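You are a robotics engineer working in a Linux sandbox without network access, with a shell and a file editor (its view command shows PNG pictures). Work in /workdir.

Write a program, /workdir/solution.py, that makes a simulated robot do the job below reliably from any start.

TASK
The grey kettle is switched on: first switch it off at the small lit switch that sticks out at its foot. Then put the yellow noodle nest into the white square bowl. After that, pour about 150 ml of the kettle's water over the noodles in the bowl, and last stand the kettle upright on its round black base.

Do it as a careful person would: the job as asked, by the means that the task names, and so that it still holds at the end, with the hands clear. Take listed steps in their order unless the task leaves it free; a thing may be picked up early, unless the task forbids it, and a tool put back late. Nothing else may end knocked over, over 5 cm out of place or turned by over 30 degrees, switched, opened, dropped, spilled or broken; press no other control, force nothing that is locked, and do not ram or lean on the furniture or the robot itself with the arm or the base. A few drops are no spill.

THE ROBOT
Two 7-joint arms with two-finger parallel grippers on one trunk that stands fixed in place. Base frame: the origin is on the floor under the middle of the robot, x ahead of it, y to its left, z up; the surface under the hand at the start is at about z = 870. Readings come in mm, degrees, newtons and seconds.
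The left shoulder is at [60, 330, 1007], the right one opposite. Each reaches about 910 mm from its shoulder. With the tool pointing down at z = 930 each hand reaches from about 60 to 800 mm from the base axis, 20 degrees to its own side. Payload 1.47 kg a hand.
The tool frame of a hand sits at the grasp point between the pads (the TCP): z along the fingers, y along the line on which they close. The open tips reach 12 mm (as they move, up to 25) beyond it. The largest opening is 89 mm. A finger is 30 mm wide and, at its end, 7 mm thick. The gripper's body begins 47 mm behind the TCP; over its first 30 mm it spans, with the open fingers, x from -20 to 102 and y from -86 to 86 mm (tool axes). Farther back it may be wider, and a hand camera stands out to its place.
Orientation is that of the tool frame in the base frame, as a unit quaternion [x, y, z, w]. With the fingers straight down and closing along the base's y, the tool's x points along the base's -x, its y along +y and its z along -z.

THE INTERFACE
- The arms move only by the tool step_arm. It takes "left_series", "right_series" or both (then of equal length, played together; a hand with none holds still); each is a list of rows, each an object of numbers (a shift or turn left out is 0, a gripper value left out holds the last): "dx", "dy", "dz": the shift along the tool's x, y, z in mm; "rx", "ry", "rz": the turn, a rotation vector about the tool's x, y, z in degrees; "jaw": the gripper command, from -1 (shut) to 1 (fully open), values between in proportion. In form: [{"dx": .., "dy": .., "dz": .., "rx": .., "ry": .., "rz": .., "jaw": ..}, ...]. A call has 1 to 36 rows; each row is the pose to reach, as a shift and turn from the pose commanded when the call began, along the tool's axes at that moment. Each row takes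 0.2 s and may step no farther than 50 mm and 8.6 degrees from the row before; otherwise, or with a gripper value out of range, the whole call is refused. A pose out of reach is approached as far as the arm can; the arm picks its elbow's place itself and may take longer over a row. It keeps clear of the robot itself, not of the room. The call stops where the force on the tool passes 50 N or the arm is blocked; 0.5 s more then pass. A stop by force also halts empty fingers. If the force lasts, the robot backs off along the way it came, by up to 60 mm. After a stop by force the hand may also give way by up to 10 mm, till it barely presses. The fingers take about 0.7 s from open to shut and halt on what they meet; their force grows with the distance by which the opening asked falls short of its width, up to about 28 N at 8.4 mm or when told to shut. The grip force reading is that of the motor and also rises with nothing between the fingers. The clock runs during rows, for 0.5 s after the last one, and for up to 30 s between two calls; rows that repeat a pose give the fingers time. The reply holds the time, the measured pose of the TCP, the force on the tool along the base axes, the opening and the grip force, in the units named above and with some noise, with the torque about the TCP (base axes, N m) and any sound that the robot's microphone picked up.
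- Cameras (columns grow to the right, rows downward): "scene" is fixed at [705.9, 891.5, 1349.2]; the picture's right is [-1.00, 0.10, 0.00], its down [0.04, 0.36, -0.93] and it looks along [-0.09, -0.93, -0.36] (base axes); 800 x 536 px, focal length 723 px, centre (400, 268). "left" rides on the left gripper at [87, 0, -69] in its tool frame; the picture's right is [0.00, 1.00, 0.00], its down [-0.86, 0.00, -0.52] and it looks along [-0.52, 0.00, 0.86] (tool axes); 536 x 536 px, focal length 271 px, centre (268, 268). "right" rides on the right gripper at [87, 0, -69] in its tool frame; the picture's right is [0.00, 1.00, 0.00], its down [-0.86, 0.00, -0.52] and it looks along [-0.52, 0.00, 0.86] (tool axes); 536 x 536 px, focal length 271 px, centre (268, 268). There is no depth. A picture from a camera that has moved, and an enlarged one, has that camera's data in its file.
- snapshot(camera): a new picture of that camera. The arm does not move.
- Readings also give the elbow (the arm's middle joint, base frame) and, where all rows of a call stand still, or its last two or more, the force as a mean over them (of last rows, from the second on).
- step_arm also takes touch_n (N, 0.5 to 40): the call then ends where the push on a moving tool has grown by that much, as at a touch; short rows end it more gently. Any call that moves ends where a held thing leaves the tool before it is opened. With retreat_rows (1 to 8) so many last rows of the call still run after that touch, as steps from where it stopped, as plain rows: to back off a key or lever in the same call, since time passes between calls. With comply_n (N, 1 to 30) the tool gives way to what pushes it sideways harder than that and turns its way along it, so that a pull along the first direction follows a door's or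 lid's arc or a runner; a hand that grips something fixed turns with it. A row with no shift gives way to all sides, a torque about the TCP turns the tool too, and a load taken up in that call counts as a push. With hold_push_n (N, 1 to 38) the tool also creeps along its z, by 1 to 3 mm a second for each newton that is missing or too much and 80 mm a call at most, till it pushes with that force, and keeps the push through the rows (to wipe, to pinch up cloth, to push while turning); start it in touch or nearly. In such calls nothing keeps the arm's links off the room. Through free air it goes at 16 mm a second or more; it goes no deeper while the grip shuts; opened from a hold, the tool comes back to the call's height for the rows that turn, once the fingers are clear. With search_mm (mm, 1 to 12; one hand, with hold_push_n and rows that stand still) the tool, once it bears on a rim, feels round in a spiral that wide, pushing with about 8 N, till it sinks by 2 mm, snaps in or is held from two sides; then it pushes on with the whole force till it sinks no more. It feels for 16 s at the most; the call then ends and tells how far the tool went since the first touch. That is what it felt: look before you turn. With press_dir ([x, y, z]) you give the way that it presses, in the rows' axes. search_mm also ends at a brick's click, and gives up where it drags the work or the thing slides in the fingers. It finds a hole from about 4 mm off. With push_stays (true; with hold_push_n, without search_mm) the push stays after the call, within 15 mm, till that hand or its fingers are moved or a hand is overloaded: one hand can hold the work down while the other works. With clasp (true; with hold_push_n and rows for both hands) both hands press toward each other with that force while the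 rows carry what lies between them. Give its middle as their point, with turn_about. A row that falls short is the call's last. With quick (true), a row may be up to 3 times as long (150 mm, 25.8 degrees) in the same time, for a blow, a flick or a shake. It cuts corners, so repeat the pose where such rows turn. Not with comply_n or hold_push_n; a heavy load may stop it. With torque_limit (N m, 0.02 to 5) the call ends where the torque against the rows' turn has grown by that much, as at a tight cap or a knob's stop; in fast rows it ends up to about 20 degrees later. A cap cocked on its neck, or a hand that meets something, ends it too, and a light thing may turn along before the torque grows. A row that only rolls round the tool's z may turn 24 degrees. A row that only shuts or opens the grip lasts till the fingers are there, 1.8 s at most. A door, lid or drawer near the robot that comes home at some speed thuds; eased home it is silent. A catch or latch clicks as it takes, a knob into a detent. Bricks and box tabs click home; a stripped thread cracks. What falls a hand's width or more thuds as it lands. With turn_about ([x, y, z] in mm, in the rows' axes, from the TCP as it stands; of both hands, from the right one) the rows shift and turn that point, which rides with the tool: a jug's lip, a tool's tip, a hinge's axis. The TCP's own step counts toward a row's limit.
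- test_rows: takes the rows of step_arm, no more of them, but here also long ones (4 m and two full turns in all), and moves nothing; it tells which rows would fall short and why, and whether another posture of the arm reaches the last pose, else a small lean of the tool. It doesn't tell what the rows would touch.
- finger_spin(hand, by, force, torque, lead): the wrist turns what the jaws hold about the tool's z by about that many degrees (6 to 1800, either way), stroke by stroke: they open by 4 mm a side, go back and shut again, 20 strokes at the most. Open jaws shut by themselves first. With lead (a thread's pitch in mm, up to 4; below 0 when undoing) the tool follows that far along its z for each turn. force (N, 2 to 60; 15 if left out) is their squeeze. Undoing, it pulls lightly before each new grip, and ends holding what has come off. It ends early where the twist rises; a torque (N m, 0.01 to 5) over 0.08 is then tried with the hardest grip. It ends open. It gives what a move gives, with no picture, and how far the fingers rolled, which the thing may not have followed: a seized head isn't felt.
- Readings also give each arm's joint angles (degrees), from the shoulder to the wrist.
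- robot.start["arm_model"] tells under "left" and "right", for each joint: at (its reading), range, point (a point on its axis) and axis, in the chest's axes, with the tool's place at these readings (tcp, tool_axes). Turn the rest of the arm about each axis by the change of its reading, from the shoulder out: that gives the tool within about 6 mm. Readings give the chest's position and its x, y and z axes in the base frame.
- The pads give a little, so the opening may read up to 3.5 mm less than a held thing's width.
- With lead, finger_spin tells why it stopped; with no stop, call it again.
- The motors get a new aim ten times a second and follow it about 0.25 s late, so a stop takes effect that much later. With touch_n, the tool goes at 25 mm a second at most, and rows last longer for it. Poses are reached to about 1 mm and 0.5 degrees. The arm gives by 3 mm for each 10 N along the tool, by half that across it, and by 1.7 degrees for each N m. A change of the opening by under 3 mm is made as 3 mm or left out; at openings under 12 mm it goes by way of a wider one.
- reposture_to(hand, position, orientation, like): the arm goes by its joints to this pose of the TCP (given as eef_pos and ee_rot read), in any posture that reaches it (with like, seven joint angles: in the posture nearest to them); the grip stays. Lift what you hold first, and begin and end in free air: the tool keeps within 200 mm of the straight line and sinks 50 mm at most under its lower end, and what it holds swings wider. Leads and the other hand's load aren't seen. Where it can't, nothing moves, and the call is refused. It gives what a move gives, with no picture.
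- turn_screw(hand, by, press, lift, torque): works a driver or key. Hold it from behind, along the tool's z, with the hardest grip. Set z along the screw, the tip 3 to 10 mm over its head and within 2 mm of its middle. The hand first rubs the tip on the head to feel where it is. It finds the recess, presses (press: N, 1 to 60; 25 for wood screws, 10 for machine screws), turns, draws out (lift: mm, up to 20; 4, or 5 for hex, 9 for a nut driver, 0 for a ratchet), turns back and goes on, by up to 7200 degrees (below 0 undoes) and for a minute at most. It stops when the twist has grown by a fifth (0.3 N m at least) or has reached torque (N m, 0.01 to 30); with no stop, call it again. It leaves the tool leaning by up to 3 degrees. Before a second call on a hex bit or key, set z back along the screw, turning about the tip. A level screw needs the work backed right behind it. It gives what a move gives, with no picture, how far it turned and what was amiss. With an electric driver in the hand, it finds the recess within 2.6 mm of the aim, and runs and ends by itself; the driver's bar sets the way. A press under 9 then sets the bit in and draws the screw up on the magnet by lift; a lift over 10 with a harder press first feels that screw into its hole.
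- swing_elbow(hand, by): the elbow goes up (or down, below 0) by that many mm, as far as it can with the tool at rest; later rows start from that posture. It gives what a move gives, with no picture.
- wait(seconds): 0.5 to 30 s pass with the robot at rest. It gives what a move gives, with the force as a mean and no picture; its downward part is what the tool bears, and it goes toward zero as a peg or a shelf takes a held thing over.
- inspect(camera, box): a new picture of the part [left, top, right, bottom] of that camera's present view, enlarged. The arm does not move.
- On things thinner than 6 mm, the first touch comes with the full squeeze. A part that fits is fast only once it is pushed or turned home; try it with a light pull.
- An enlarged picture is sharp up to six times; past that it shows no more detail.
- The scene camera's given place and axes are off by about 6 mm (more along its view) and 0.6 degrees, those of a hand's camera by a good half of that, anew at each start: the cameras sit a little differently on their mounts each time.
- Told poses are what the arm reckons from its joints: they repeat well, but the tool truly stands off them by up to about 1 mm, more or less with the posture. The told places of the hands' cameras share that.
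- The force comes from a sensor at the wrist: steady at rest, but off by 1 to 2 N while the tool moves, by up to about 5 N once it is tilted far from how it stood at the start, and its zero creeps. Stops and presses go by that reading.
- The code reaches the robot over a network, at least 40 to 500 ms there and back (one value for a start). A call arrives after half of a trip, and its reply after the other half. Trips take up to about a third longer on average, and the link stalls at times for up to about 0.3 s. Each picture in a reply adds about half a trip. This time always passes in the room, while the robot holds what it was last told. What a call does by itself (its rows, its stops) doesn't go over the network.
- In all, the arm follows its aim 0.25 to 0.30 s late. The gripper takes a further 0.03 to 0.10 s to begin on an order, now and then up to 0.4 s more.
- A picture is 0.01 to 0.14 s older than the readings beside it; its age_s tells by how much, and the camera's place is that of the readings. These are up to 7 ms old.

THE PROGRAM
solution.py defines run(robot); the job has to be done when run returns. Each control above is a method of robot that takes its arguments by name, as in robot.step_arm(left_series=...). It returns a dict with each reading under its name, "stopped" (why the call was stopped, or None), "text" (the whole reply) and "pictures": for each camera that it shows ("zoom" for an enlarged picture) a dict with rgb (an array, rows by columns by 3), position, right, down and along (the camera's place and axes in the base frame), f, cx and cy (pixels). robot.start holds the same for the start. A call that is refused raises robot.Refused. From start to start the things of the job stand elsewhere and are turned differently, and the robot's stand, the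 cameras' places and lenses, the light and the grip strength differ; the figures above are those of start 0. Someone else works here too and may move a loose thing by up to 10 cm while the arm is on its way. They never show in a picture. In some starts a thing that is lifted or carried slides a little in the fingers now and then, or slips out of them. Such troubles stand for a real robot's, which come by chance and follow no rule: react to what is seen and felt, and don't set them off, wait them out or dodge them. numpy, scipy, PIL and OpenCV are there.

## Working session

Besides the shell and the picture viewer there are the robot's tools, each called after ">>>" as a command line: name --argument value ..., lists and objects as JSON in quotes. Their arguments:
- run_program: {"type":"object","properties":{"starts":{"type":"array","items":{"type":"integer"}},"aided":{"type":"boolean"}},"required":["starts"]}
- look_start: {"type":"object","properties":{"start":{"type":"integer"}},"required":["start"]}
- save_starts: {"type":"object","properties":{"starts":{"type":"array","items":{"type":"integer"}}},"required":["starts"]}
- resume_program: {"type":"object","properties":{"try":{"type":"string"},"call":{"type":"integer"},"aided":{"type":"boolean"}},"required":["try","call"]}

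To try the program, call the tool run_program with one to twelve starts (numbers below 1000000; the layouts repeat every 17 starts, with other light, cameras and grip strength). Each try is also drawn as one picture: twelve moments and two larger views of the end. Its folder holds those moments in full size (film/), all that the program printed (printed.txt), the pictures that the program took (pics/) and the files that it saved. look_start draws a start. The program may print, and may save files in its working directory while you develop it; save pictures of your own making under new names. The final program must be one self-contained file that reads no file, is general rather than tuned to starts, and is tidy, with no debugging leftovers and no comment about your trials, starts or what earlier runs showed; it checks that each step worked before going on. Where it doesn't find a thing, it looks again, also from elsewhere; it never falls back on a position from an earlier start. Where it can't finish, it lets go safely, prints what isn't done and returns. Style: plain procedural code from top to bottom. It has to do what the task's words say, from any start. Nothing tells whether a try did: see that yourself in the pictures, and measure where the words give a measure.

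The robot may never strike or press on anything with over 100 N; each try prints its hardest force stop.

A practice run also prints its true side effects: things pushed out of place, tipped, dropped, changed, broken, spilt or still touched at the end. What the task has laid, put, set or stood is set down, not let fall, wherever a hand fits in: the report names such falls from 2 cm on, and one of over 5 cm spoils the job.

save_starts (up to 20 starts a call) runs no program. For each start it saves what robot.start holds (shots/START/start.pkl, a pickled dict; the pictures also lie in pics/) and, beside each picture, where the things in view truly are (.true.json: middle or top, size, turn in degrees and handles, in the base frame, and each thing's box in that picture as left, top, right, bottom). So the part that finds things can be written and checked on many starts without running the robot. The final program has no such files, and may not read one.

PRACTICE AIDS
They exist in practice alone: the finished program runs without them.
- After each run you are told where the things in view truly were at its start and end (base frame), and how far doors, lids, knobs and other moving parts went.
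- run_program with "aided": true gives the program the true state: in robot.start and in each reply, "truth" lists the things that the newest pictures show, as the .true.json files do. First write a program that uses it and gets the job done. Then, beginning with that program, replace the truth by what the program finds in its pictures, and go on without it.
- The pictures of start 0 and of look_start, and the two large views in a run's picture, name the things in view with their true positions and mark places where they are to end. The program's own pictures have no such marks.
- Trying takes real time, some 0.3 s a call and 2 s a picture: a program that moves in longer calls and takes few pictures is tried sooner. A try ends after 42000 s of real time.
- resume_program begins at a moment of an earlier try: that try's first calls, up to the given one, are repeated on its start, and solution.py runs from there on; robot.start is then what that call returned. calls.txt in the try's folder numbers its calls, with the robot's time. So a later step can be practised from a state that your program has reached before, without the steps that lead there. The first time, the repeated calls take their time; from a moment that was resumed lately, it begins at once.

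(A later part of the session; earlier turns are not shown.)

>>> run_program --starts '[88,89,90,91,92,93,94,95,96,97,98,99]' --aided true

```text
start 88: the program ran to its end; ended at 174 s after 99 calls; force stops 0; side effects: none; picture: runs/026_start88/film.png
truly, at the start (base frame, mm): kettle switch middle [764.0, -157.0, 899.0], turned to 14.0 degrees (shut 0.0, open 14.0); noodle nest middle [376.0, 50.0, 884.0], turned -86.0 degrees; square bowl middle [460.0, -82.0, 904.0], turned 170.0 degrees; kettle middle [860.0, -134.0, 984.0], turned -90.0 degrees; dish cloth middle [332.0, -344.0, 885.0], its own corners [[401.0, -231.0, 871.0], [404.0, -380.0, 874.0], [295.0, -437.0, 872.0], [184.0, -302.0, 866.0]], 40% lying open; kitchen scale tare button middle [484.0, 55.0, 889.0], slid to -0.0 (shut 0.0, open 2.0)
truly, at the end (base frame, mm): kettle switch middle [765.0, -159.0, 908.0], turned to 0.0 degrees (shut 0.0, open 14.0); noodle nest middle [459.0, -79.0, 889.0], turned -101.0 degrees; square bowl middle [460.0, -82.0, 904.0], turned 170.0 degrees; kettle middle [861.0, -135.0, 984.0], turned -90.0 degrees; dish cloth middle [332.0, -344.0, 885.0], its own corners [[401.0, -231.0, 871.0], [404.0, -380.0, 874.0], [295.0, -437.0, 872.0], [184.0, -302.0, 866.0]], 40% lying open
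truly, parts that move: kettle switch turns from 0 (shut) to 14 (open) degrees: 14 at the start, 0 to 14 on the way, 0 at the end; kitchen scale tare button slides from 0 (shut) to 2 (open) mm: -0 at the start, -0 to -0 on the way, -0 at the end; kettle lid turns from 0 (shut) to 82 (open) degrees: -0 at the start, -0 to -0 on the way, -0 at the end; water valve turns from 0 (shut) to 90 (open) degrees: 90 at the start, 90 to 90 on the way, 90 at the end
Done.
cpu 13.3

start 89: the program ran to its end; ended at 177 s after 95 calls; force stops 0; side effects: none; picture: runs/026_start89/film.png
truly, at the start (base frame, mm): kettle switch middle [764.0, -57.0, 899.0], turned to 14.0 degrees (shut 0.0, open 14.0); noodle nest middle [231.0, 19.0, 884.0], turned -68.0 degrees; square bowl middle [545.0, -51.0, 904.0], turned -158.0 degrees; kettle middle [860.0, -34.0, 984.0], turned -90.0 degrees; dish cloth middle [332.0, -244.0, 885.0], its own corners [[401.0, -131.0, 871.0], [404.0, -280.0, 874.0], [295.0, -337.0, 872.0], [184.0, -202.0, 866.0]], 40% lying open; kitchen scale tare button middle [484.0, 155.0, 889.0], slid to -0.0 (shut 0.0, open 2.0); kitchen scale middle [570.0, 210.0, 879.0], turned -90.0 degrees
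truly, at the end (base frame, mm): kettle switch middle [765.0, -59.0, 908.0], turned to 0.0 degrees (shut 0.0, open 14.0); noodle nest middle [546.0, -54.0, 889.0], turned -36.0 degrees; square bowl middle [545.0, -51.0, 904.0], turned -158.0 degrees; kettle middle [862.0, -35.0, 984.0], turned -90.0 degrees; tongs middle [575.0, 514.0, 885.0], turned -90.0 degrees; dish cloth middle [332.0, -244.0, 885.0], its own corners [[401.0, -131.0, 871.0], [404.0, -280.0, 874.0], [295.0, -337.0, 872.0], [184.0, -202.0, 866.0]], 40% lying open
truly, parts that move: kettle switch turns from 0 (shut) to 14 (open) degrees: 14 at the start, 0 to 14 on the way, 0 at the end; kitchen scale tare button slides from 0 (shut) to 2 (open) mm: -0 at the start, -0 to -0 on the way, -0 at the end; kettle lid turns from 0 (shut) to 82 (open) degrees: -0 at the start, -0 to -0 on the way, -0 at the end; water valve turns from 0 (shut) to 90 (open) degrees: 90 at the start, 90 to 90 on the way, 90 at the end
Done.
cpu 10.7

start 90: the program ran to its end; ended at 226 s after 115 calls; force stops 0; side effects: none; picture: runs/026_start90/film.png
truly, at the start (base frame, mm): kettle switch middle [764.0, -57.0, 899.0], turned to 14.0 degrees (shut 0.0, open 14.0); noodle nest middle [474.0, 370.0, 884.0], turned -163.0 degrees; square bowl middle [590.0, -140.0, 904.0], turned -139.0 degrees; kettle middle [860.0, -33.0, 984.0], turned -90.0 degrees; dish cloth middle [333.0, -244.0, 885.0], its own corners [[401.0, -131.0, 871.0], [404.0, -280.0, 874.0], [295.0, -337.0, 872.0], [184.0, -202.0, 866.0]], 40% lying open; kitchen scale tare button middle [484.0, 155.0, 889.0], slid to -0.0 (shut 0.0, open 2.0)
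truly, at the end (base frame, mm): kettle switch middle [766.0, -58.0, 908.0], turned to 0.0 degrees (shut 0.0, open 14.0); noodle nest middle [587.0, -140.0, 889.0], turned 179.0 degrees; square bowl middle [590.0, -140.0, 904.0], turned -145.0 degrees; kettle middle [863.0, -34.0, 984.0], turned -90.0 degrees; tongs middle [575.0, 514.0, 885.0], turned -90.0 degrees; dish cloth middle [333.0, -244.0, 885.0], its own corners [[401.0, -131.0, 871.0], [404.0, -280.0, 874.0], [295.0, -337.0, 872.0], [184.0, -202.0, 866.0]], 40% lying open
truly, parts that move: kettle switch turns from 0 (shut) to 14 (open) degrees: 14 at the start, 0 to 14 on the way, 0 at the end; kitchen scale tare button slides from 0 (shut) to 2 (open) mm: -0 at the start, -0 to -0 on the way, -0 at the end; kettle lid turns from 0 (shut) to 82 (open) degrees: -0 at the start, -0 to -0 on the way, -0 at the end; dial turns from 0 (shut) to 355 (open) degrees: 0 at the start, 0 to 0 on the way, 0 at the end; water valve turns from 0 (shut) to 90 (open) degrees: 90 at the start, 90 to 90 on the way, 90 at the end
Done.
cpu 13.7

start 91: the program ran to its end; ended at 157 s after 87 calls; force stops 0; side effects: none; picture: runs/026_start91/film.png
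truly, at the start (base frame, mm): kettle switch middle [764.0, -157.0, 899.0], turned to 14.0 degrees (shut 0.0, open 14.0); noodle nest middle [232.0, 173.0, 884.0], turned -15.0 degrees; square bowl middle [585.0, -93.0, 904.0], turned -12.0 degrees; kettle middle [860.0, -134.0, 984.0], turned -90.0 degrees; kitchen scale tare button middle [484.0, 55.0, 889.0], slid to -0.0 (shut 0.0, open 2.0); dish cloth middle [332.0, -344.0, 885.0], its own corners [[401.0, -231.0, 871.0], [404.0, -380.0, 874.0], [295.0, -437.0, 872.0], [184.0, -302.0, 866.0]], 40% lying open; kitchen scale middle [570.0, 110.0, 879.0], turned -90.0 degrees
truly, at the end (base frame, mm): kettle switch middle [766.0, -162.0, 908.0], turned to 0.0 degrees (shut 0.0, open 14.0); noodle nest middle [584.0, -89.0, 889.0], turned 4.0 degrees; square bowl middle [586.0, -92.0, 904.0], turned -11.0 degrees; kettle middle [862.0, -138.0, 984.0], turned -90.0 degrees; measuring jug middle [350.0, 585.0, 942.0], turned -90.0 degrees; dish cloth middle [332.0, -344.0, 885.0], its own corners [[401.0, -231.0, 871.0], [404.0, -380.0, 874.0], [295.0, -437.0, 872.0], [184.0, -302.0, 866.0]], 40% lying open; tongs middle [575.0, 414.0, 885.0], turned -90.0 degrees
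truly, parts that move: kettle switch turns from 0 (shut) to 14 (open) degrees: 14 at the start, 0 to 14 on the way, 0 at the end; kitchen scale tare button slides from 0 (shut) to 2 (open) mm: -0 at the start, -0 to -0 on the way, -0 at the end; kettle lid turns from 0 (shut) to 82 (open) degrees: -0 at the start, -0 to -0 on the way, -0 at the end; dial turns from 0 (shut) to 355 (open) degrees: 0 at the start, 0 to 0 on the way, 0 at the end; water valve turns from 0 (shut) to 90 (open) degrees: 90 at the start, 90 to 90 on the way, 90 at the end
Done.
cpu 12.6

start 92: the program ran to its end; ended at 176 s after 91 calls; force stops 0; side effects: none; picture: runs/026_start92/film.png
truly, at the start (base frame, mm): kettle switch middle [764.0, -107.0, 899.0], turned to 14.0 degrees (shut 0.0, open 14.0); noodle nest middle [385.0, 218.0, 884.0], turned 113.0 degrees; square bowl middle [555.0, -163.0, 904.0], turned -116.0 degrees; kettle middle [860.0, -84.0, 984.0], turned -90.0 degrees; dish cloth middle [332.0, -294.0, 885.0], its own corners [[401.0, -181.0, 871.0], [404.0, -330.0, 874.0], [295.0, -387.0, 872.0], [184.0, -252.0, 866.0]], 40% lying open; kitchen scale tare button middle [484.0, 105.0, 889.0], slid to -0.0 (shut 0.0, open 2.0)
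truly, at the end (base frame, mm): kettle switch middle [766.0, -108.0, 908.0], turned to 0.0 degrees (shut 0.0, open 14.0); noodle nest middle [552.0, -160.0, 889.0], turned 62.0 degrees; square bowl middle [554.0, -162.0, 904.0], turned -116.0 degrees; kettle middle [863.0, -85.0, 984.0], turned -91.0 degrees; measuring jug middle [350.0, 635.0, 942.0], turned -90.0 degrees; dish cloth middle [332.0, -294.0, 885.0], its own corners [[401.0, -181.0, 871.0], [404.0, -330.0, 874.0], [295.0, -387.0, 872.0], [184.0, -252.0, 866.0]], 40% lying open; tongs middle [575.0, 464.0, 885.0], turned -90.0 degrees; tumbler middle [330.0, 850.0, 916.0], turned -90.0 degrees; used plate middle [562.0, 780.0, 881.0], turned -90.0 degrees
truly, parts that move: kettle switch turns from 0 (shut) to 14 (open) degrees: 14 at the start, 0 to 14 on the way, 0 at the end; kitchen scale tare button slides from 0 (shut) to 2 (open) mm: -0 at the start, -0 to -0 on the way, -0 at the end; kettle lid turns from 0 (shut) to 82 (open) degrees: -0 at the start, -0 to -0 on the way, -0 at the end; water valve turns from 0 (shut) to 90 (open) degrees: 90 at the start, 90 to 90 on the way, 90 at the end
Done.
cpu 14.2

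start 93: the program ran to its end; ended at 181 s after 96 calls; force stops 0; side effects: none; picture: runs/026_start93/film.png
truly, at the start (base frame, mm): kettle switch middle [764.0, -7.0, 899.0], turned to 14.0 degrees (shut 0.0, open 14.0); noodle nest middle [331.0, 110.0, 884.0], turned 107.0 degrees; square bowl middle [510.0, -173.0, 904.0], turned -132.0 degrees; kettle middle [860.0, 17.0, 984.0], turned -90.0 degrees; kitchen scale tare button middle [484.0, 205.0, 889.0], slid to -0.0 (shut 0.0, open 2.0); dish cloth middle [333.0, -194.0, 885.0], its own corners [[401.0, -81.0, 871.0], [404.0, -230.0, 874.0], [295.0, -287.0, 872.0], [184.0, -152.0, 866.0]], 40% lying open; kitchen scale middle [570.0, 260.0, 879.0], turned -90.0 degrees
truly, at the end (base frame, mm): kettle switch middle [766.0, -13.0, 908.0], turned to 0.0 degrees (shut 0.0, open 14.0); noodle nest middle [504.0, -174.0, 889.0], turned 82.0 degrees; square bowl middle [510.0, -173.0, 904.0], turned -132.0 degrees; kettle middle [862.0, 13.0, 984.0], turned -89.0 degrees; measuring jug middle [350.0, 735.0, 942.0], turned -90.0 degrees; tongs middle [575.0, 564.0, 885.0], turned -90.0 degrees; dish cloth middle [333.0, -194.0, 885.0], its own corners [[401.0, -81.0, 871.0], [404.0, -230.0, 874.0], [295.0, -287.0, 872.0], [184.0, -152.0, 866.0]], 40% lying open; kitchen scale tare button middle [484.0, 205.0, 889.0], slid to -0.0 (shut 0.0, open 2.0)
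truly, parts that move: kettle switch turns from 0 (shut) to 14 (open) degrees: 14 at the start, 0 to 14 on the way, 0 at the end; kitchen scale tare button slides from 0 (shut) to 2 (open) mm: -0 at the start, -0 to -0 on the way, -0 at the end; kettle lid turns from 0 (shut) to 82 (open) degrees: -0 at the start, -0 to -0 on the way, -0 at the end; water valve turns from 0 (shut) to 90 (open) degrees: 90 at the start, 90 to 90 on the way, 90 at the end
Done.
cpu 12.9

start 94: the program ran to its end; ended at 174 s after 97 calls; force stops 0; side effects: none; picture: runs/026_start94/film.png
truly, at the start (base frame, mm): kettle switch middle [764.0, -7.0, 899.0], turned to 14.0 degrees (shut 0.0, open 14.0); noodle nest middle [272.0, 41.0, 884.0], turned 121.0 degrees; square bowl middle [521.0, -77.0, 904.0], turned 159.0 degrees; kettle middle [860.0, 17.0, 984.0], turned -90.0 degrees; dish cloth middle [333.0, -194.0, 885.0], its own corners [[401.0, -81.0, 871.0], [404.0, -230.0, 874.0], [295.0, -287.0, 872.0], [184.0, -152.0, 866.0]], 40% lying open; kitchen scale tare button middle [484.0, 205.0, 889.0], slid to -0.0 (shut 0.0, open 2.0)
truly, at the end (base frame, mm): kettle switch middle [763.0, -7.0, 908.0], turned to 0.0 degrees (shut 0.0, open 14.0); noodle nest middle [519.0, -73.0, 889.0], turned 108.0 degrees; square bowl middle [521.0, -77.0, 904.0], turned 159.0 degrees; kettle middle [859.0, 17.0, 984.0], turned -91.0 degrees; dish cloth middle [333.0, -194.0, 885.0], its own corners [[401.0, -81.0, 871.0], [404.0, -230.0, 874.0], [295.0, -287.0, 872.0], [184.0, -152.0, 866.0]], 40% lying open; kitchen scale tare button middle [484.0, 205.0, 889.0], slid to -0.0 (shut 0.0, open 2.0)
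truly, parts that move: kettle switch turns from 0 (shut) to 14 (open) degrees: 14 at the start, 0 to 14 on the way, 0 at the end; kitchen scale tare button slides from 0 (shut) to 2 (open) mm: -0 at the start, -0 to -0 on the way, -0 at the end; kettle lid turns from 0 (shut) to 82 (open) degrees: -0 at the start, -0 to -0 on the way, -0 at the end; water valve turns from 0 (shut) to 90 (open) degrees: 90 at the start, 90 to 90 on the way, 90 at the end
Done.
cpu 11.2

start 95: the program ran to its end; ended at 217 s after 110 calls; force stops 0; side effects: none; picture: runs/026_start95/film.png
truly, at the start (base frame, mm): kettle switch middle [764.0, -57.0, 899.0], turned to 14.0 degrees (shut 0.0, open 14.0); noodle nest middle [348.0, 64.0, 884.0], turned 147.0 degrees; square bowl middle [644.0, -59.0, 904.0], turned -62.0 degrees; kettle middle [860.0, -34.0, 984.0], turned -90.0 degrees; dish cloth middle [332.0, -244.0, 885.0], its own corners [[401.0, -131.0, 871.0], [404.0, -280.0, 874.0], [295.0, -337.0, 872.0], [184.0, -202.0, 866.0]], 40% lying open; kitchen scale tare button middle [484.0, 155.0, 889.0], slid to -0.0 (shut 0.0, open 2.0); kitchen scale middle [570.0, 210.0, 879.0], turned -90.0 degrees
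truly, at the end (base frame, mm): kettle switch middle [767.0, -60.0, 908.0], turned to 0.0 degrees (shut 0.0, open 14.0); noodle nest middle [640.0, -64.0, 889.0], turned 75.0 degrees; square bowl middle [643.0, -62.0, 904.0], turned -65.0 degrees; kettle middle [863.0, -36.0, 984.0], turned -90.0 degrees; measuring jug middle [350.0, 685.0, 942.0], turned -90.0 degrees; tongs middle [575.0, 514.0, 885.0], turned -90.0 degrees; dish cloth middle [332.0, -244.0, 885.0], its own corners [[401.0, -131.0, 871.0], [404.0, -280.0, 874.0], [295.0, -337.0, 872.0], [184.0, -202.0, 866.0]], 40% lying open
truly, parts that move: kettle switch turns from 0 (shut) to 14 (open) degrees: 14 at the start, 0 to 14 on the way, 0 at the end; kitchen scale tare button slides from 0 (shut) to 2 (open) mm: -0 at the start, -0 to -0 on the way, -0 at the end; kettle lid turns from 0 (shut) to 82 (open) degrees: -0 at the start, -0 to -0 on the way, -0 at the end; water valve turns from 0 (shut) to 90 (open) degrees: 90 at the start, 90 to 90 on the way, 90 at the end
Done.
cpu 13.7

start 96: the program ran to its end; ended at 215 s after 98 calls; force stops 0; side effects: none; picture: runs/026_start96/film.png
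truly, at the start (base frame, mm): kettle switch middle [764.0, -7.0, 899.0], turned to 14.0 degrees (shut 0.0, open 14.0); noodle nest middle [383.0, 101.0, 884.0], turned 29.0 degrees; square bowl middle [503.0, -62.0, 904.0], turned 173.0 degrees; kettle middle [860.0, 16.0, 984.0], turned -90.0 degrees; dish cloth middle [332.0, -194.0, 885.0], its own corners [[401.0, -81.0, 871.0], [404.0, -230.0, 874.0], [295.0, -287.0, 872.0], [184.0, -152.0, 866.0]], 40% lying open; kitchen scale tare button middle [484.0, 205.0, 889.0], slid to -0.0 (shut 0.0, open 2.0); kitchen scale middle [570.0, 260.0, 879.0], turned -90.0 degrees
truly, at the end (base frame, mm): kettle switch middle [763.0, -6.0, 908.0], turned to 0.0 degrees (shut 0.0, open 14.0); noodle nest middle [501.0, -59.0, 889.0], turned 11.0 degrees; square bowl middle [503.0, -62.0, 904.0], turned 173.0 degrees; kettle middle [860.0, 17.0, 984.0], turned -91.0 degrees; measuring jug middle [350.0, 735.0, 942.0], turned -90.0 degrees; dish cloth middle [332.0, -194.0, 885.0], its own corners [[401.0, -81.0, 871.0], [404.0, -230.0, 874.0], [295.0, -287.0, 872.0], [184.0, -152.0, 866.0]], 40% lying open
truly, parts that move: kettle switch turns from 0 (shut) to 14 (open) degrees: 14 at the start, 0 to 14 on the way, 0 at the end; kitchen scale tare button slides from 0 (shut) to 2 (open) mm: -0 at the start, -0 to -0 on the way, -0 at the end; kettle lid turns from 0 (shut) to 82 (open) degrees: -0 at the start, -0 to -0 on the way, -0 at the end; water valve turns from 0 (shut) to 90 (open) degrees: 90 at the start, 90 to 90 on the way, 90 at the end
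Done.
cpu 11.1

start 97: the program ran to its end; ended at 295 s after 144 calls; force stops 0; side effects: none; picture: runs/026_start97/film.png
truly, at the start (base frame, mm): kettle switch middle [764.0, -107.0, 899.0], turned to 14.0 degrees (shut 0.0, open 14.0); noodle nest middle [239.0, 129.0, 884.0], turned -179.0 degrees; square bowl middle [622.0, -159.0, 904.0], turned 60.0 degrees; kettle middle [860.0, -84.0, 984.0], turned -90.0 degrees; kitchen scale tare button middle [484.0, 105.0, 889.0], slid to -0.0 (shut 0.0, open 2.0); dish cloth middle [332.0, -294.0, 885.0], its own corners [[401.0, -181.0, 871.0], [404.0, -330.0, 874.0], [295.0, -387.0, 872.0], [184.0, -252.0, 866.0]], 40% lying open; kitchen scale middle [570.0, 160.0, 879.0], turned -90.0 degrees
truly, at the end (base frame, mm): kettle switch middle [763.0, -104.0, 908.0], turned to 0.0 degrees (shut 0.0, open 14.0); noodle nest middle [620.0, -161.0, 889.0], turned 142.0 degrees; square bowl middle [624.0, -159.0, 904.0], turned 71.0 degrees; kettle middle [860.0, -82.0, 984.0], turned -91.0 degrees; measuring jug middle [350.0, 635.0, 942.0], turned -90.0 degrees; dish cloth middle [332.0, -294.0, 885.0], its own corners [[401.0, -181.0, 871.0], [404.0, -330.0, 874.0], [295.0, -387.0, 872.0], [184.0, -252.0, 866.0]], 40% lying open; tongs middle [575.0, 464.0, 885.0], turned -90.0 degrees; tumbler middle [330.0, 850.0, 916.0], turned -90.0 degrees; used plate middle [562.0, 780.0, 881.0], turned -90.0 degrees
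truly, parts that move: kettle switch turns from 0 (shut) to 14 (open) degrees: 14 at the start, 0 to 14 on the way, 0 at the end; kitchen scale tare button slides from 0 (shut) to 2 (open) mm: -0 at the start, -0 to -0 on the way, -0 at the end; kettle lid turns from 0 (shut) to 82 (open) degrees: -0 at the start, -0 to -0 on the way, -0 at the end; water valve turns from 0 (shut) to 90 (open) degrees: 90 at the start, 90 to 90 on the way, 90 at the end
Done.
cpu 15.8

start 98: the program ran to its end; ended at 149 s after 87 calls; force stops 0; side effects: none; picture: runs/026_start98/film.png
truly, at the start (base frame, mm): kettle switch middle [764.0, -57.0, 899.0], turned to 14.0 degrees (shut 0.0, open 14.0); noodle nest middle [328.0, 94.0, 884.0], turned 80.0 degrees; square bowl middle [586.0, -6.0, 904.0], turned -34.0 degrees; kettle middle [860.0, -33.0, 984.0], turned -90.0 degrees; kitchen scale tare button middle [484.0, 155.0, 889.0], slid to -0.0 (shut 0.0, open 2.0); dish cloth middle [333.0, -244.0, 885.0], its own corners [[401.0, -131.0, 871.0], [404.0, -280.0, 874.0], [295.0, -337.0, 872.0], [184.0, -202.0, 866.0]], 40% lying open; kitchen scale middle [570.0, 210.0, 879.0], turned -90.0 degrees
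truly, at the end (base frame, mm): kettle switch middle [764.0, -59.0, 908.0], turned to 0.0 degrees (shut 0.0, open 14.0); noodle nest middle [582.0, -8.0, 889.0], turned 133.0 degrees; square bowl middle [586.0, -6.0, 904.0], turned -34.0 degrees; kettle middle [861.0, -35.0, 984.0], turned -90.0 degrees; tongs middle [575.0, 514.0, 885.0], turned -90.0 degrees; dish cloth middle [333.0, -244.0, 885.0], its own corners [[401.0, -131.0, 871.0], [404.0, -280.0, 874.0], [295.0, -337.0, 872.0], [184.0, -202.0, 866.0]], 40% lying open
truly, parts that move: kettle switch turns from 0 (shut) to 14 (open) degrees: 14 at the start, 0 to 14 on the way, 0 at the end; kitchen scale tare button slides from 0 (shut) to 2 (open) mm: -0 at the start, -0 to -0 on the way, -0 at the end; kettle lid turns from 0 (shut) to 82 (open) degrees: -0 at the start, -0 to -0 on the way, -0 at the end; dial turns from 0 (shut) to 355 (open) degrees: 0 at the start, 0 to 0 on the way, 0 at the end; water valve turns from 0 (shut) to 90 (open) degrees: 90 at the start, 90 to 90 on the way, 90 at the end
Done.
cpu 11.2

start 99: the program ran to its end; ended at 157 s after 90 calls; force stops 0; side effects: none; picture: runs/026_start99/film.png
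truly, at the start (base frame, mm): kettle switch middle [764.0, -57.0, 899.0], turned to 14.0 degrees (shut 0.0, open 14.0); noodle nest middle [341.0, 151.0, 884.0], turned 164.0 degrees; square bowl middle [539.0, 48.0, 904.0], turned -90.0 degrees; kettle middle [860.0, -34.0, 984.0], turned -90.0 degrees; kitchen scale tare button middle [484.0, 155.0, 889.0], slid to -0.0 (shut 0.0, open 2.0); dish cloth middle [332.0, -244.0, 885.0], its own corners [[401.0, -131.0, 871.0], [404.0, -280.0, 874.0], [295.0, -337.0, 872.0], [184.0, -202.0, 866.0]], 40% lying open; kitchen scale middle [570.0, 210.0, 879.0], turned -90.0 degrees
truly, at the end (base frame, mm): kettle switch middle [765.0, -59.0, 908.0], turned to 0.0 degrees (shut 0.0, open 14.0); noodle nest middle [537.0, 50.0, 889.0], turned 151.0 degrees; square bowl middle [539.0, 48.0, 904.0], turned -90.0 degrees; kettle middle [862.0, -36.0, 984.0], turned -91.0 degrees; dish cloth middle [332.0, -244.0, 885.0], its own corners [[401.0, -131.0, 871.0], [404.0, -280.0, 874.0], [295.0, -337.0, 872.0], [184.0, -202.0, 866.0]], 40% lying open
truly, parts that move: kettle switch turns from 0 (shut) to 14 (open) degrees: 14 at the start, 0 to 14 on the way, 0 at the end; kitchen scale tare button slides from 0 (shut) to 2 (open) mm: -0 at the start, -0 to -0 on the way, -0 at the end; kettle lid turns from 0 (shut) to 82 (open) degrees: -0 at the start, -0 to -0 on the way, -0 at the end; dial turns from 0 (shut) to 355 (open) degrees: 0 at the start, 0 to 0 on the way, 0 at the end; water valve turns from 0 (shut) to 90 (open) degrees: 90 at the start, 90 to 90 on the way, 90 at the end
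Done.
cpu 10.6
```

```bash
cd /workdir && ls && cat b.sh && wc -l p1_motion.py p2_shapes.py p3_vision.py p4_task.py && python3 summ3.py 026 | cut -c1-260
```

```text
b.sh
bak
d.sh
data.py
dev.txt
dev_log.py
dev_truth.py
dims.py
e1.py
e2.py
e3.py
e4.py
e5.py
emu.py
kin.py
lay.py
lib.py
log.pkl
mock.py
mont.py
o1.txt
o2.txt
old_p3.py
old_p4.py
ortho.py
ov.py
p1_motion.py
p2_shapes.py
p3_vision.py
p4_task.py
pics
runs
scan.py
shots
solution.py
start0
sub.py
summ.py
summ2.py
summ3.py
t.py
t1.py
t2.py
t3.py
t4.py
t5.py
t6.py
t7.py
t8.py
t9.py
v_core.py
vol.py
vt.py
w1.py
w10.py
w11.py
w12.py
w13.py
w14.py
w15.pkl
w15.py
w16.py
w17.py
w18.py
w19.py
w2.py
w20.py
w21.py
w22.py
w23.py
w24.npy
w24.py
w25.py
w26.py
w27.py
w28.py
w29.py
w3.py
w30.py
w31.py
w4.py
w5.pkl
w5.py
w6.py
w7.py
w8.py
w9.py
x.py
x1.py
x2.py
x3.py
x4.py
x_dry.py
x_e1.py
x_pud.py
x_wet.py
#!/bin/sh
# b.sh truth|dev|final
cd /workdir
case $1 in
 truth) cat p1_motion.py p2_shapes.py p4_task.py dev_truth.py dev_log.py $2 > solution.py;;
 dev) cat p1_motion.py p2_shapes.py p3_vision.py p4_task.py dev_log.py $2 > solution.py;;
 final) cat p1_motion.py p2_shapes.py p3_vision.py p4_task.py > solution.py;;
esac
python3 -c "import solution"
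  294 p1_motion.py
   81 p2_shapes.py
  447 p3_vision.py
  567 p4_task.py
 1389 total
start88 t 174.2 n 99 click 32.7 grips 1 lifts 1 griperr 8 [1. 2. 3. 0. 0. 2.] spoterr 31 0 [ 1. -3.  0.] Done. | 
start89 t 176.8 n 95 click 25.2 grips 1 lifts 1 griperr 7 [1. 5. 2. 1. 1. 2.] spoterr 4 0 [-5.  3.  4.] Done. | 
start90 t 225.7 n 114 click 48.9 grips 1 lifts 1 griperr 7 [3. 7. 2. 0. 1. 1.] spoterr 6 bowl@26.1 bowl@68.0 0 [-5.  4.  5.] Done. | 
       REFUSED reposture_to it found no way there; nothing moved
start91 t 157.1 n 87 click 23.3 grips 1 lifts 1 griperr 7 [4. 2. 3. 0. 1. 2.] spoterr 6 0 [-2.  3.  5.] Done. | 
start92 t 176.0 n 91 click 33.0 grips 1 lifts 1 griperr 7 [2. 4. 3. 1. 1. 1.] spoterr 6 0 [0. 4. 4.] Done. | 
start93 t 180.8 n 96 click 33.9 grips 1 lifts 1 griperr 8 [ 8.  4. 11.  1.  1.  1.] spoterr 14 0 [-6. -6. -6.] Done. | 
start94 t 174.0 n 97 click 31.4 grips 1 lifts 1 griperr 8 [3. 3. 3. 1. 1. 1.] spoterr 4 0 [-4. -4. -2.] Done. | 
start95 t 216.6 n 110 click 47.8 grips 1 lifts 1 griperr 7 [1. 4. 2. 1. 1. 1.] spoterr 4 bowl@26.0 bowl@72.3 0 [-6.  1.  4.] Done. | 
start96 t 215.1 n 98 click 36.8 grips 1 lifts 1 griperr 8 [2. 5. 3. 1. 1. 2.] spoterr 8 0 [ 3. -4. -1.] Done. | 
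start97 t 294.4 n 144 click 49.5 grips 3 lifts 1 griperr 7 [4. 2. 5. 1. 1. 1.] spoterr 7 bowl@26.3 bowl@75.7 0 [-3.  6.  7.] Done. | 
        57 118.1 [125] follow<move<hover r p=[ 377.6  -29.8 1033.8] gap=58.4/0 heard: thud stopped in row 10 (right hand): the held thing left the tool; the commanded pose is now the measured one
        71 143.2 [151] follow<move<hover r p=[ 508.7 -104.2 1034.3] gap=58.4/0 heard: thud stopped in row 12 (right hand): the held thing left the tool; the commanded pose is now the measured one
start98 t 148.9 n 87 click 23.8 grips 1 lifts 1 griperr 7 [2. 2. 2. 1. 1. 1.] spoterr 5 0 [-6.  2.  3.] Done. | 
start99 t 157.1 n 90 click 28.1 grips 1 lifts 1 griperr 7 [2. 4. 2. 1. 1. 2.] spoterr 6 0 [-7.  1.  7.] Done. | 
```

```bash
cd /workdir && cat p4_task.py
```

```text
# ---------------------------------------------------------------- into the bowl

LEANS = (0, 8, 16, 24)  # of a hand that points down, where it would not reach upright


def over(point, z, heading, lean):
    return at_height(point, z), tool_axes(heading, 90 - lean)


def wrapped(angle):
    return (angle + 180) % 360 - 180


def plan_entry(hand, lean):
    """A heading that puts the fingers into two corners of the bowl, or None."""
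    bowl = state["bowl"]
    outward = heading_of(bowl[0] - shoulder(hand))
    corners = heading_of(bowl[1][:, 0]) + 45 + 90 * np.arange(4)
    for heading in sorted(corners, key=lambda heading: abs(wrapped(heading - outward)))[:3]:
        high, low = (over(bowl[0], z, heading, lean) for z in (RIM + 95, TABLE + 33))
        if (off_kettle(placed(low, hand_hull(66)), state["kettle"]) > 15
                and posture(hand, [aloft(hand, high), high, low]) is not None):
            return heading
    return None


def enter_bowl(hand, lean, gap=None):
    """Lower the fingers, with what they hold, into the bowl; tells whether they got there."""
    for _ in range(5):
        heading = plan_entry(hand, lean)
        if heading is None or not hover(hand, *(over(state["bowl"][0], z, heading, lean) for z in (RIM + 95, TABLE + 33)), gap=gap):
            return False
        if not stands_still("bowl", hand):
            continue
        move(hand, over(state["bowl"][0], RIM + 42, heading, lean), mm=14, gap=gap)
        if not stands_still("bowl", hand):
            continue
        move(hand, over(state["bowl"][0], RIM + 30, heading, lean), mm=8)
        feel(hand, over(state["bowl"][0], TABLE + 35, heading, lean), 5, 3)
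        if hand_pose(hand)[0][2] < TABLE + 48:
            return True
        rise_clear(hand)
        find("bowl", hand)
    return False


def rise_clear(hand):
    here = hand_pose(hand)
    if here[0][2] < RIM + 90:
        move(hand, (at_height(here[0], RIM + 95), here[1]), mm=16)


# ---------------------------------------------------------------- the switch

SWITCH_GAP, SWITCH_PITCH, SWITCH_TRAVEL = 42, 43, 11


def pinch_pose(turned=0.0):
    """The fingers on both sides of the switch's paddle, turned with it about its pivot and twisted a little ahead."""
    pivot, spin = np.array([-73.0, 0.0, 22.0]), turn([0, turned, 0])
    grip = (pivot + spin @ (np.array([-113.0, 0.0, 12.0]) - pivot),
            tool_axes(0, SWITCH_PITCH + turned + min(3, 0.75 * turned)))
    return compose(compose(state["kettle"], (np.zeros(3), turn(UP * (SWITCH_HEADING + 180)))), backed(grip, 11))


def backed(pose, mm):
    return pose[0] - pose[1][:, 2] * mm, pose[1]


def room_at_switch(bowl):
    return off_bowl(np.vstack([placed(backed(pinch_pose(), mm), hand_hull(SWITCH_GAP)) for mm in (0, 10, 20)]), bowl)


def way_from_switch():
    """The shortest shift of the bowl that leaves room for the hand at the switch."""
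    behind = heading_of(state["kettle"][1][:, 0]) + SWITCH_HEADING
    for shift in (toward(behind + side) * mm for mm in range(0, 300, 4) for side in (0, -25, 25, -50)):
        if room_at_switch(shifted(state["bowl"], shift)) > 14:
            return shift
    raise Failed("there is no room for the hand at the switch")


def slide_bowl(way):
    """Slide the bowl by way() with the fingers in two of its corners; gives how far it went."""
    hand, play = "right", 5
    lean = next((lean for lean in LEANS if plan_entry(hand, lean) is not None), None)
    if lean is None:
        raise Failed("the hand cannot reach into the bowl")
    if not enter_bowl(hand, lean, gap=66):
        return np.zeros(3)
    before, shift, inside = state["bowl"][0], way(), shifted(hand_pose(hand), UP * 3)
    push = shift + toward(heading_of(shift)) * play * np.any(shift)
    follow(hand, glide(inside, [shifted(inside, push), shifted(inside, shift)], 5, 3, ease=False), touch_n=10)
    rise_clear(hand)
    state["bowl"] = shifted(state["bowl"], shift)
    find("bowl", hand)
    return state["bowl"][0] - before


def switch_is_clear(picture):
    """Whether the picture shows the kettle where it was, and no bowl in the hand's way."""
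    old = state["kettle"]
    spot(picture, "bowl")
    return spot(picture, "kettle") and apart(old[0], state["kettle"][0]) < 12 and room_at_switch(state["bowl"]) > 4


def facing_switch():
    return shifted(backed(pinch_pose(), 115), UP * 40)


def flip_switch(hand):
    """Pinch the paddle and twist it up; lifting it alone would tip the kettle."""
    move(hand, backed(pinch_pose(), 75), mm=18, gap=SWITCH_GAP)
    picture = view(hand)
    if switch_is_clear(picture) and lamp_is_lit(picture):
        if follow(hand, glide(hand_pose(hand), [backed(pinch_pose(), 50), pinch_pose()], 5, 3, ease=False),
                  touch_n=4) and set_gap(hand, 0) > 20:
            offset = compose(hand_pose(hand), inverse(pinch_pose()))
            follow(hand, [compose(offset, pinch_pose(turned)) for turned in np.linspace(1, SWITCH_TRAVEL, 10)])
        set_gap(hand, SWITCH_GAP)
    move(hand, backed(hand_pose(hand), 50), facing_switch(), mm=15)


def switch_off():
    hand, slid = "right", np.zeros(3)
    find("bowl", hand, overlook(hand, "kettle"))
    for _ in range(10):
        if room_at_switch(state["bowl"]) < 7:
            slid += slide_bowl(way_from_switch)
            continue
        if not hover(hand, facing_switch(), pinch_pose(), pinch_pose(SWITCH_TRAVEL), gap=SWITCH_GAP):
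            raise Failed("the switch is out of reach")
        picture = view(hand)
        if not switch_is_clear(picture):
            find("bowl", hand, overlook(hand, "kettle"))
        elif lamp_is_lit(picture):
            flip_switch(hand)
        else:
            break
    else:
        raise Failed("the kettle's lamp stays lit")
    for _ in range(3):
        if np.linalg.norm(slid) > 10:
            slid += slide_bowl(lambda: -slid)


# ---------------------------------------------------------------- the nest

def plan_pick(tried, picture):
    """The hand, heading and lean with which the nest can be both taken and set into the bowl."""
    nest = state["nest"][0]

    def trouble(heading):
        hull = placed(over(nest, TABLE + 28, heading, 0), hand_hull(82))
        return (2 * (min(off_bowl(hull, state["bowl"]), off_kettle(hull, state["kettle"])) < 5)
                + sum(abs(wrapped(2 * (heading - old))) < 50 for old in tried)
                + (0 if picture is None else round(crowding(picture, nest, heading), 1)))

    def awkwardness(choice):
        return choice[1] + max(0, -SIDE[choice[0]] * nest[1] - 100) / 5

    for hand, lean in sorted([(hand, lean) for hand in SIDE for lean in LEANS], key=awkwardness):
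        if plan_entry(hand, lean) is None:
            continue
        for heading in sorted(heading_of(nest - shoulder(hand)) + np.array([0, 30, -30, 60, -60, 90, -90]), key=trouble):
            high, low = (over(nest, TABLE + height, heading, lean) for height in (140, 28))
            if posture(hand, [aloft(hand, high), high, low]) is not None:
                return hand, heading, lean
    raise Failed("no hand reaches both the nest and the bowl")


def reach_nest(tried):
    """Bring an open hand close over the nest; gives the hand, its heading and its lean."""
    picture = None
    for _ in range(6):
        hand, heading, lean = plan_pick(tried, picture)
        park("right" if hand == "left" else "left")
        if not hover(hand, *(over(state["nest"][0], TABLE + height, heading, lean) for height in (140, 28)), gap=82):
            continue
        set_gap(hand, 82)
        unseen, old, picture = picture is None, state["nest"], view(hand)
        if not spot(picture, "nest"):
            overlook(hand, "nest")
            picture = None
        elif not unseen and apart(old[0], state["nest"][0]) < 12:
            move(hand, over(state["nest"][0], TABLE + 70, heading, lean))
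            if stands_still("nest", hand):
                return hand, heading, lean
            move(hand, aloft(hand, hand_pose(hand)))
            picture = None
    raise Failed("the hand cannot get to the nest")


def grip_nest(hand, heading, lean):
    """Shut the fingers step by step, so as not to crush the nest; tells whether they hold it."""
    move(hand, over(state["nest"][0], TABLE + 58, heading, lean), mm=10)
    if feel(hand, over(state["nest"][0], TABLE + 28, heading, lean), 5, 5):
        settle(hand, shifted(hand_pose(hand), UP * 6))
    return hand_pose(hand)[0][2] < TABLE + 42 and any(set_gap(hand, gap) > gap + 1.5 for gap in range(59, 20, -6))


def bring_nest(hand, lean):
    """Set the gripped nest into the bowl, or else back where it lay. A nest that slips out stops the arm."""
    taken = hand_pose(hand)
    try:
        rise_clear(hand)
        if is_holding(hand) and enter_bowl(hand, lean):
            return
    except Failed:
        pass
    if is_holding(hand):
        rise_clear(hand)
        if not hover(hand, shifted(taken, UP * 110), taken):
            raise Failed("the nest can be set down neither in the bowl nor where it lay")
        feel(hand, taken, 5, 3)


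def nest_into_bowl():
    tried = []
    for _ in range(6):
        hand, heading, lean = reach_nest(tried)
        if grip_nest(hand, heading, lean):
            bring_nest(hand, lean)
        else:
            tried.append(heading)
        set_gap(hand, reading(hand, "finger_gap") + 6)
        state["nest"] = at_height(hand_pose(hand)[0], TABLE), np.eye(3)
        rise_clear(hand)
        set_gap(hand, 82)
        find("nest", hand)
        if apart(state["nest"][0], state["bowl"][0]) < 150:
            find("bowl", hand)
        if apart(state["nest"][0], state["bowl"][0]) < 30:
            park("left")
            return
    raise Failed("the nest could not be brought into the bowl")


# ---------------------------------------------------------------- the kettle

def hand_for(kettle):
    return compose(kettle, inverse(state["held"]))


def move_kettle(*goals, mm=10, degrees=2):
    """Take the held kettle through these poses; the arm's sag is taken out at the end."""
    move("right", *(hand_for(goal) for goal in goals), mm=mm, degrees=degrees)
    settle("right", hand_for(goals[-1]))


def watch(headings=(110, 125, 140)):
    """Put the left hand's camera where it sees both the bowl and the base, out of the kettle's way."""
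    middle = (state["bowl"][0] + state["base"][0]) / 2
    for heading in headings:
        if travel("left", camera_pose(at_height(middle + toward(heading) * 350, TABLE + 330), heading + 180, 14, 180)):
            return
    raise Failed("the left hand cannot watch the kettle")


def watched_still(thing):
    """Look at the thing with the left camera; tells whether it shows where it was."""
    old = state[thing]
    return spot(view("left"), thing) and apart(old[0], state[thing][0]) < 12


def watch_till(is_seen, thing):
    """Try is_seen() with the left camera, from other places if need be."""
    for heading in (140, 125, 100, 110):
        if is_seen():
            return
        watch((heading, 125, 140))
    raise Failed(f"the {thing} is nowhere to be seen")


def watch_for(thing):
    watch_till(lambda: spot(view("left"), thing), thing)


def check_grip():
    watch_till(measure_grip, "kettle")


def handle_pose(pitch, back=0.0, up=0.0):
    """The hand at the handle from the side, one finger inside its loop."""
    return compose(state["kettle"], (HANDLE + [0, -back, up], turn([0, -HANDLE_SLANT, 0]) @ tool_axes(90, pitch)))


def face_handle(hand):
    """Swing in front of the handle; gives the hand's pitch, flat enough for the arm to lift with a bent elbow."""
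    def too_stretched(pitch):
        joints = posture(hand, [handle_pose(pitch)])
        return np.inf if joints is None else max(0, 60 - joints[3])

    for pitch in sorted((40, 35, 30, 26), key=too_stretched):
        if travel(hand, handle_pose(pitch, 150, 50), handle_pose(pitch, 70), handle_pose(pitch, -3, 30), gap=46):
            return pitch
    raise Failed("the kettle's handle is out of reach")


def take_kettle():
    hand = "right"
    for _ in range(4):
        overlook(hand, "kettle")
        state["base"] = at_height(state["kettle"][0], TABLE), np.eye(3)
        watch()
        pitch = face_handle(hand)
        set_gap(hand, 46)
        if not stands_still("kettle", hand):
            continue
        move(hand, handle_pose(pitch, 70))
        if not stands_still("kettle", hand):
            continue
        grip = handle_pose(pitch)
        move(hand, handle_pose(pitch, 45), mm=10)
        feel(hand, grip, 5, 8)
        if np.linalg.norm(hand_pose(hand)[0] - grip[0]) < 6 and 17 < set_gap(hand, 0) < 32:
            state.update(held=compose(inverse(hand_pose(hand)), state["kettle"]), gap=reading(hand, "finger_gap"))
            move_kettle(shifted(state["kettle"], UP * 28), mm=4)
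            if weigh(hand, 1) < 5:
                raise Failed("the kettle did not come up with the hand")
            check_grip()
            return
        leave_handle()
    raise Failed("the kettle's handle could not be gripped")


def leave_handle():
    state["kettle"] = kettle_now()
    state.pop("held", None)
    set_gap("right", 46)
    here = hand_pose("right")
    back = -toward(heading_of(here[1][:, 2]))
    move("right", shifted(here, back * 70), shifted(here, back * 150 + UP * 50), mm=12)


def over_base(height):
    return at_height(state["base"][0], SEAT + height), turn(UP * heading_of(state["kettle"][1][:, 0]))


def raised(kettle):
    """The kettle higher than the bowl's rim, and a little nearer to the arm so that it reaches."""
    rise = max(0, RIM + 20 - kettle[0][2])
    return shifted(kettle, UP * rise - toward(heading_of(kettle[0] - shoulder("right"))) * rise * 0.4)


def right_kettle():
    """Raise the kettle clear of the bowl, wherever that is now, and turn it upright."""
    now = kettle_now()
    if tilt_of(now) < 20:
        return
    heading, lip = heading_of(now[1][:, 1]) - 90, placed(now, LIP)
    path = []
    for tilt in np.linspace(tilt_of(now), 0, 7):
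        axes = turn(UP * heading) @ turn([0, -tilt, 0])
        lowest = (kettle_hull() @ axes.T)[:, 2].min()
        path.append((at_height(lip - axes @ LIP, RIM + 35 - lowest), axes))
    move_kettle(*path)


def line_up_kettle():
    """Bring the kettle just over its base, upright and centred."""
    watch_for("base")
    move_kettle(raised(over_base(28)))
    for height in (28, 14, 14, 14, 14):
        check_grip()
        if not watched_still("base"):
            move_kettle(raised(kettle_now()))
            watch_for("base")
            move_kettle(raised(over_base(28)))
        miss = compose(inverse(over_base(14)), kettle_now())
        if np.linalg.norm(miss[0]) < 3 and tilt_of(miss) < 2:
            return
        move_kettle(over_base(height), mm=5)


def release_kettle():
    """Lower the kettle till the base bears it, and let go."""
    feel("right", hand_for(over_base(-12)), 2, 9)
    leave_handle()


def return_kettle():
    for _ in range(3):
        if "held" not in state:
            take_kettle()
        line_up_kettle()
        release_kettle()
        state["kettle"] = over_base(0)
        if spot(view("left"), "kettle") and apart(state["kettle"][0], state["base"][0]) < 9:
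            return
    raise Failed("the kettle does not sit in its base")


# ---------------------------------------------------------------- pouring
# How full the kettle is, and so at which tilt it begins to pour, is not known. The flow is reckoned for every guess
# at that tilt, and the guess counts that best explains both the kettle's weight and the water seen in the bowl.

AMOUNT = 150.0                    # ml
DRY_TILT, LAST_TILT = 55.0, 91.0  # the water begins to run between these
ONSETS = np.arange(LAST_TILT, DRY_TILT, -0.1)
ML_PER_DEGREE, LAG = 22.0, 2.2    # what a degree more lets out of a kettle of this size, and over how many seconds


def pouring_pose(heading, tilt):
    """The kettle with its lip over the bowl, as low as it can be at this tilt."""
    axes = turn(UP * heading) @ turn([0, -tilt, 0])
    margin = 15 + max(0, 60 - tilt) / 2
    for z in itertools.count(RIM + 15):
        pose = at_height(state["bowl"][0] + toward(heading) * 15, z) - axes @ LIP, axes
        hull = placed(pose, kettle_hull())
        if min(off_bowl(hull, state["bowl"]), off_base(hull, state["base"]), hull[:, 2].min() - TABLE - 15) > margin:
            return pose


def plan_pour():
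    """A heading of the handle at which the arm can do the whole tilt."""
    for offset in (0, -10, 10, -20, 20, -30):
        heading = heading_of(state["bowl"][0] - shoulder("right")) - 110 + offset
        path = [hand_for(pouring_pose(heading, tilt)) for tilt in range(0, 91, 15)]
        if predict("right", reading("right", "joint angles"), [hand_for(raised(kettle_now()))] + path) is not None:
            return heading
    raise Failed("the arm cannot tilt the kettle over the bowl")


def tilt_path(heading, end, degrees):
    begin = tilt_of(kettle_now())
    return [pouring_pose(heading, tilt) for tilt in np.linspace(begin, end, int(abs(end - begin) / degrees) + 2)[1:]]


def bring_over_bowl(heading):
    """Tilt the kettle over the bowl, short of pouring; tells whether the bowl stayed in its place."""
    move_kettle(raised(kettle_now()), pouring_pose(heading, 0))
    for _ in range(3):
        check_grip()
        if not watched_still("bowl"):
            return False
        if np.linalg.norm(placed(kettle_now(), LIP) - placed(pouring_pose(heading, DRY_TILT), LIP)) < 12:
            break
        move_kettle(*tilt_path(heading, DRY_TILT, 5))
    return True


def above_lip(flow):
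    return np.maximum(ML_PER_DEGREE * (flow["tilt"] - ONSETS) - flow["water"], 0)


def let_run(flow, seconds):
    """Reckon the flow on to so many seconds after the newest readings, and take up the kettle's new tilt."""
    until = state["readings"]["time_s"] + seconds
    flow["water"] = flow["water"] + above_lip(flow) * (1 - np.exp((flow["time"] - until) / LAG))
    flow.update(time=until, tilt=tilt_of(kettle_now()))


def tip(flow, heading, tilt):
    path = tilt_path(heading, tilt, np.clip(abs(tilt - flow["tilt"]) / 2.5, 1, 2.5))
    if not follow("right", [hand_for(pose) for pose in path]):
        raise Failed("the arm was stopped while it poured")
    let_run(flow, -0.55)


def weight_misfit(weighings):
    """How far kettle and poured water together are from a steady weight, given the sensor's noise, creep and lean."""
    times, tilts, totals = (np.array(column) for column in zip(*weighings))
    scatter = 15 ** 2 * np.eye(len(times)) + 3 * np.minimum.outer(times, times) + np.outer(tilts, tilts) + 1e8
    return np.sum(totals * np.linalg.solve(scatter, totals), axis=0)


def measure_flow(flow):
    """Weigh the kettle and look into the bowl; gives the number of the best guess, or None if the bowl has left."""
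    grams = weigh("right", 1) * 1000 / 9.81
    let_run(flow, -0.5)
    flow["weighings"].append((flow["time"], flow["tilt"], grams + flow["water"]))
    let_run(flow, 0.3)
    seen = water_in_bowl()
    if seen is None:
        return None
    if seen > 0:
        scale, spread = (1, 13) if is_tipped_back(flow) else (1.15, 22)  # ruffled water shows too low
        flow["misfit"] += np.minimum(((seen * scale - flow["water"]) / spread) ** 2, 6)
    return (flow["misfit"] + weight_misfit(flow["weighings"])).argmin()


def is_tipped_back(flow):
    return flow["tilt"] < DRY_TILT + 1.5


def pour_enough(flow, heading):
    """Tilt step by step, and back once enough is out; tells whether the bowl stayed in its place till then."""
    while len(flow["weighings"]) < 45 and flow["reached"] < LAST_TILT:
        guess = measure_flow(flow)
        if guess is None:
            tip(flow, heading, DRY_TILT)
            return False
        if is_tipped_back(flow) and flow["water"][guess] > AMOUNT - 18:
            return True
        if flow["water"][guess] + 0.45 * above_lip(flow)[guess] > AMOUNT - 9:
            tip(flow, heading, DRY_TILT)
        else:
            flow["reached"] = min(flow["reached"] + 2.7, ONSETS[guess] + (AMOUNT + 3) / ML_PER_DEGREE)
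            tip(flow, heading, flow["reached"])
    tip(flow, heading, DRY_TILT)
    raise Failed("the kettle gives too little water")


def pour():
    flow = dict(water=np.zeros_like(ONSETS), misfit=np.zeros_like(ONSETS), weighings=[], time=0, tilt=0, reached=DRY_TILT)
    for _ in range(5):
        watch_for("bowl")
        heading = plan_pour()
        if bring_over_bowl(heading) and pour_enough(flow, heading):
            check_grip()
            move_kettle(*tilt_path(heading, 0, 5))
            return
        right_kettle()
        move_kettle(raised(over_base(28)))
        watch_for("bowl")
        watch()
    raise Failed("the bowl does not stay in its place")


# ---------------------------------------------------------------- the job

def attempt(step, *arguments):
    """Tells whether the step was finished."""
    try:
        step(*arguments)
    except (Failed, state["robot"].Refused) as trouble:
        print(f"Stopped: {trouble}.")
        return False
    return True


def put_kettle_back():
    """Stand a kettle that is still in the hand where its base was last seen."""
    right_kettle()
    if apart(kettle_now()[0], state["base"][0]) > 10:
        move_kettle(raised(kettle_now()), raised(over_base(28)), over_base(14))
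    release_kettle()


def clear_hand(hand):
    """Set down what the hand still holds, and take the hand out of the way."""
    if hand == "right" and "held" in state:
        put_kettle_back()
    elif is_holding(hand):
        feel(hand, (at_height(hand_pose(hand)[0], TABLE + 28), hand_pose(hand)[1]), 5, 3)
        set_gap(hand, reading(hand, "finger_gap") + 8)
    park(hand)


def run(robot):
    state.update(robot=robot, readings=robot.start, model=robot.start["arm_model"],
                 chest=np.array(robot.start["chest position"]), mount={})
    survey()
    undone = []
    for name, step in (("switch the kettle off", switch_off), ("put the nest into the bowl", nest_into_bowl),
                       ("lift the kettle", take_kettle), ("pour the water", pour)):
        if undone or not attempt(step):
            undone.append(name)
    if "held" in state and not (attempt(right_kettle) and attempt(return_kettle)):
        undone.append("make sure that the kettle stands on its base")
    for hand in ("right", "left"):
        if not attempt(clear_hand, hand):
            undone.append(f"clear the {hand} hand")
    print(f"Not done: {', '.join(undone)}." if undone else "Done.")
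```

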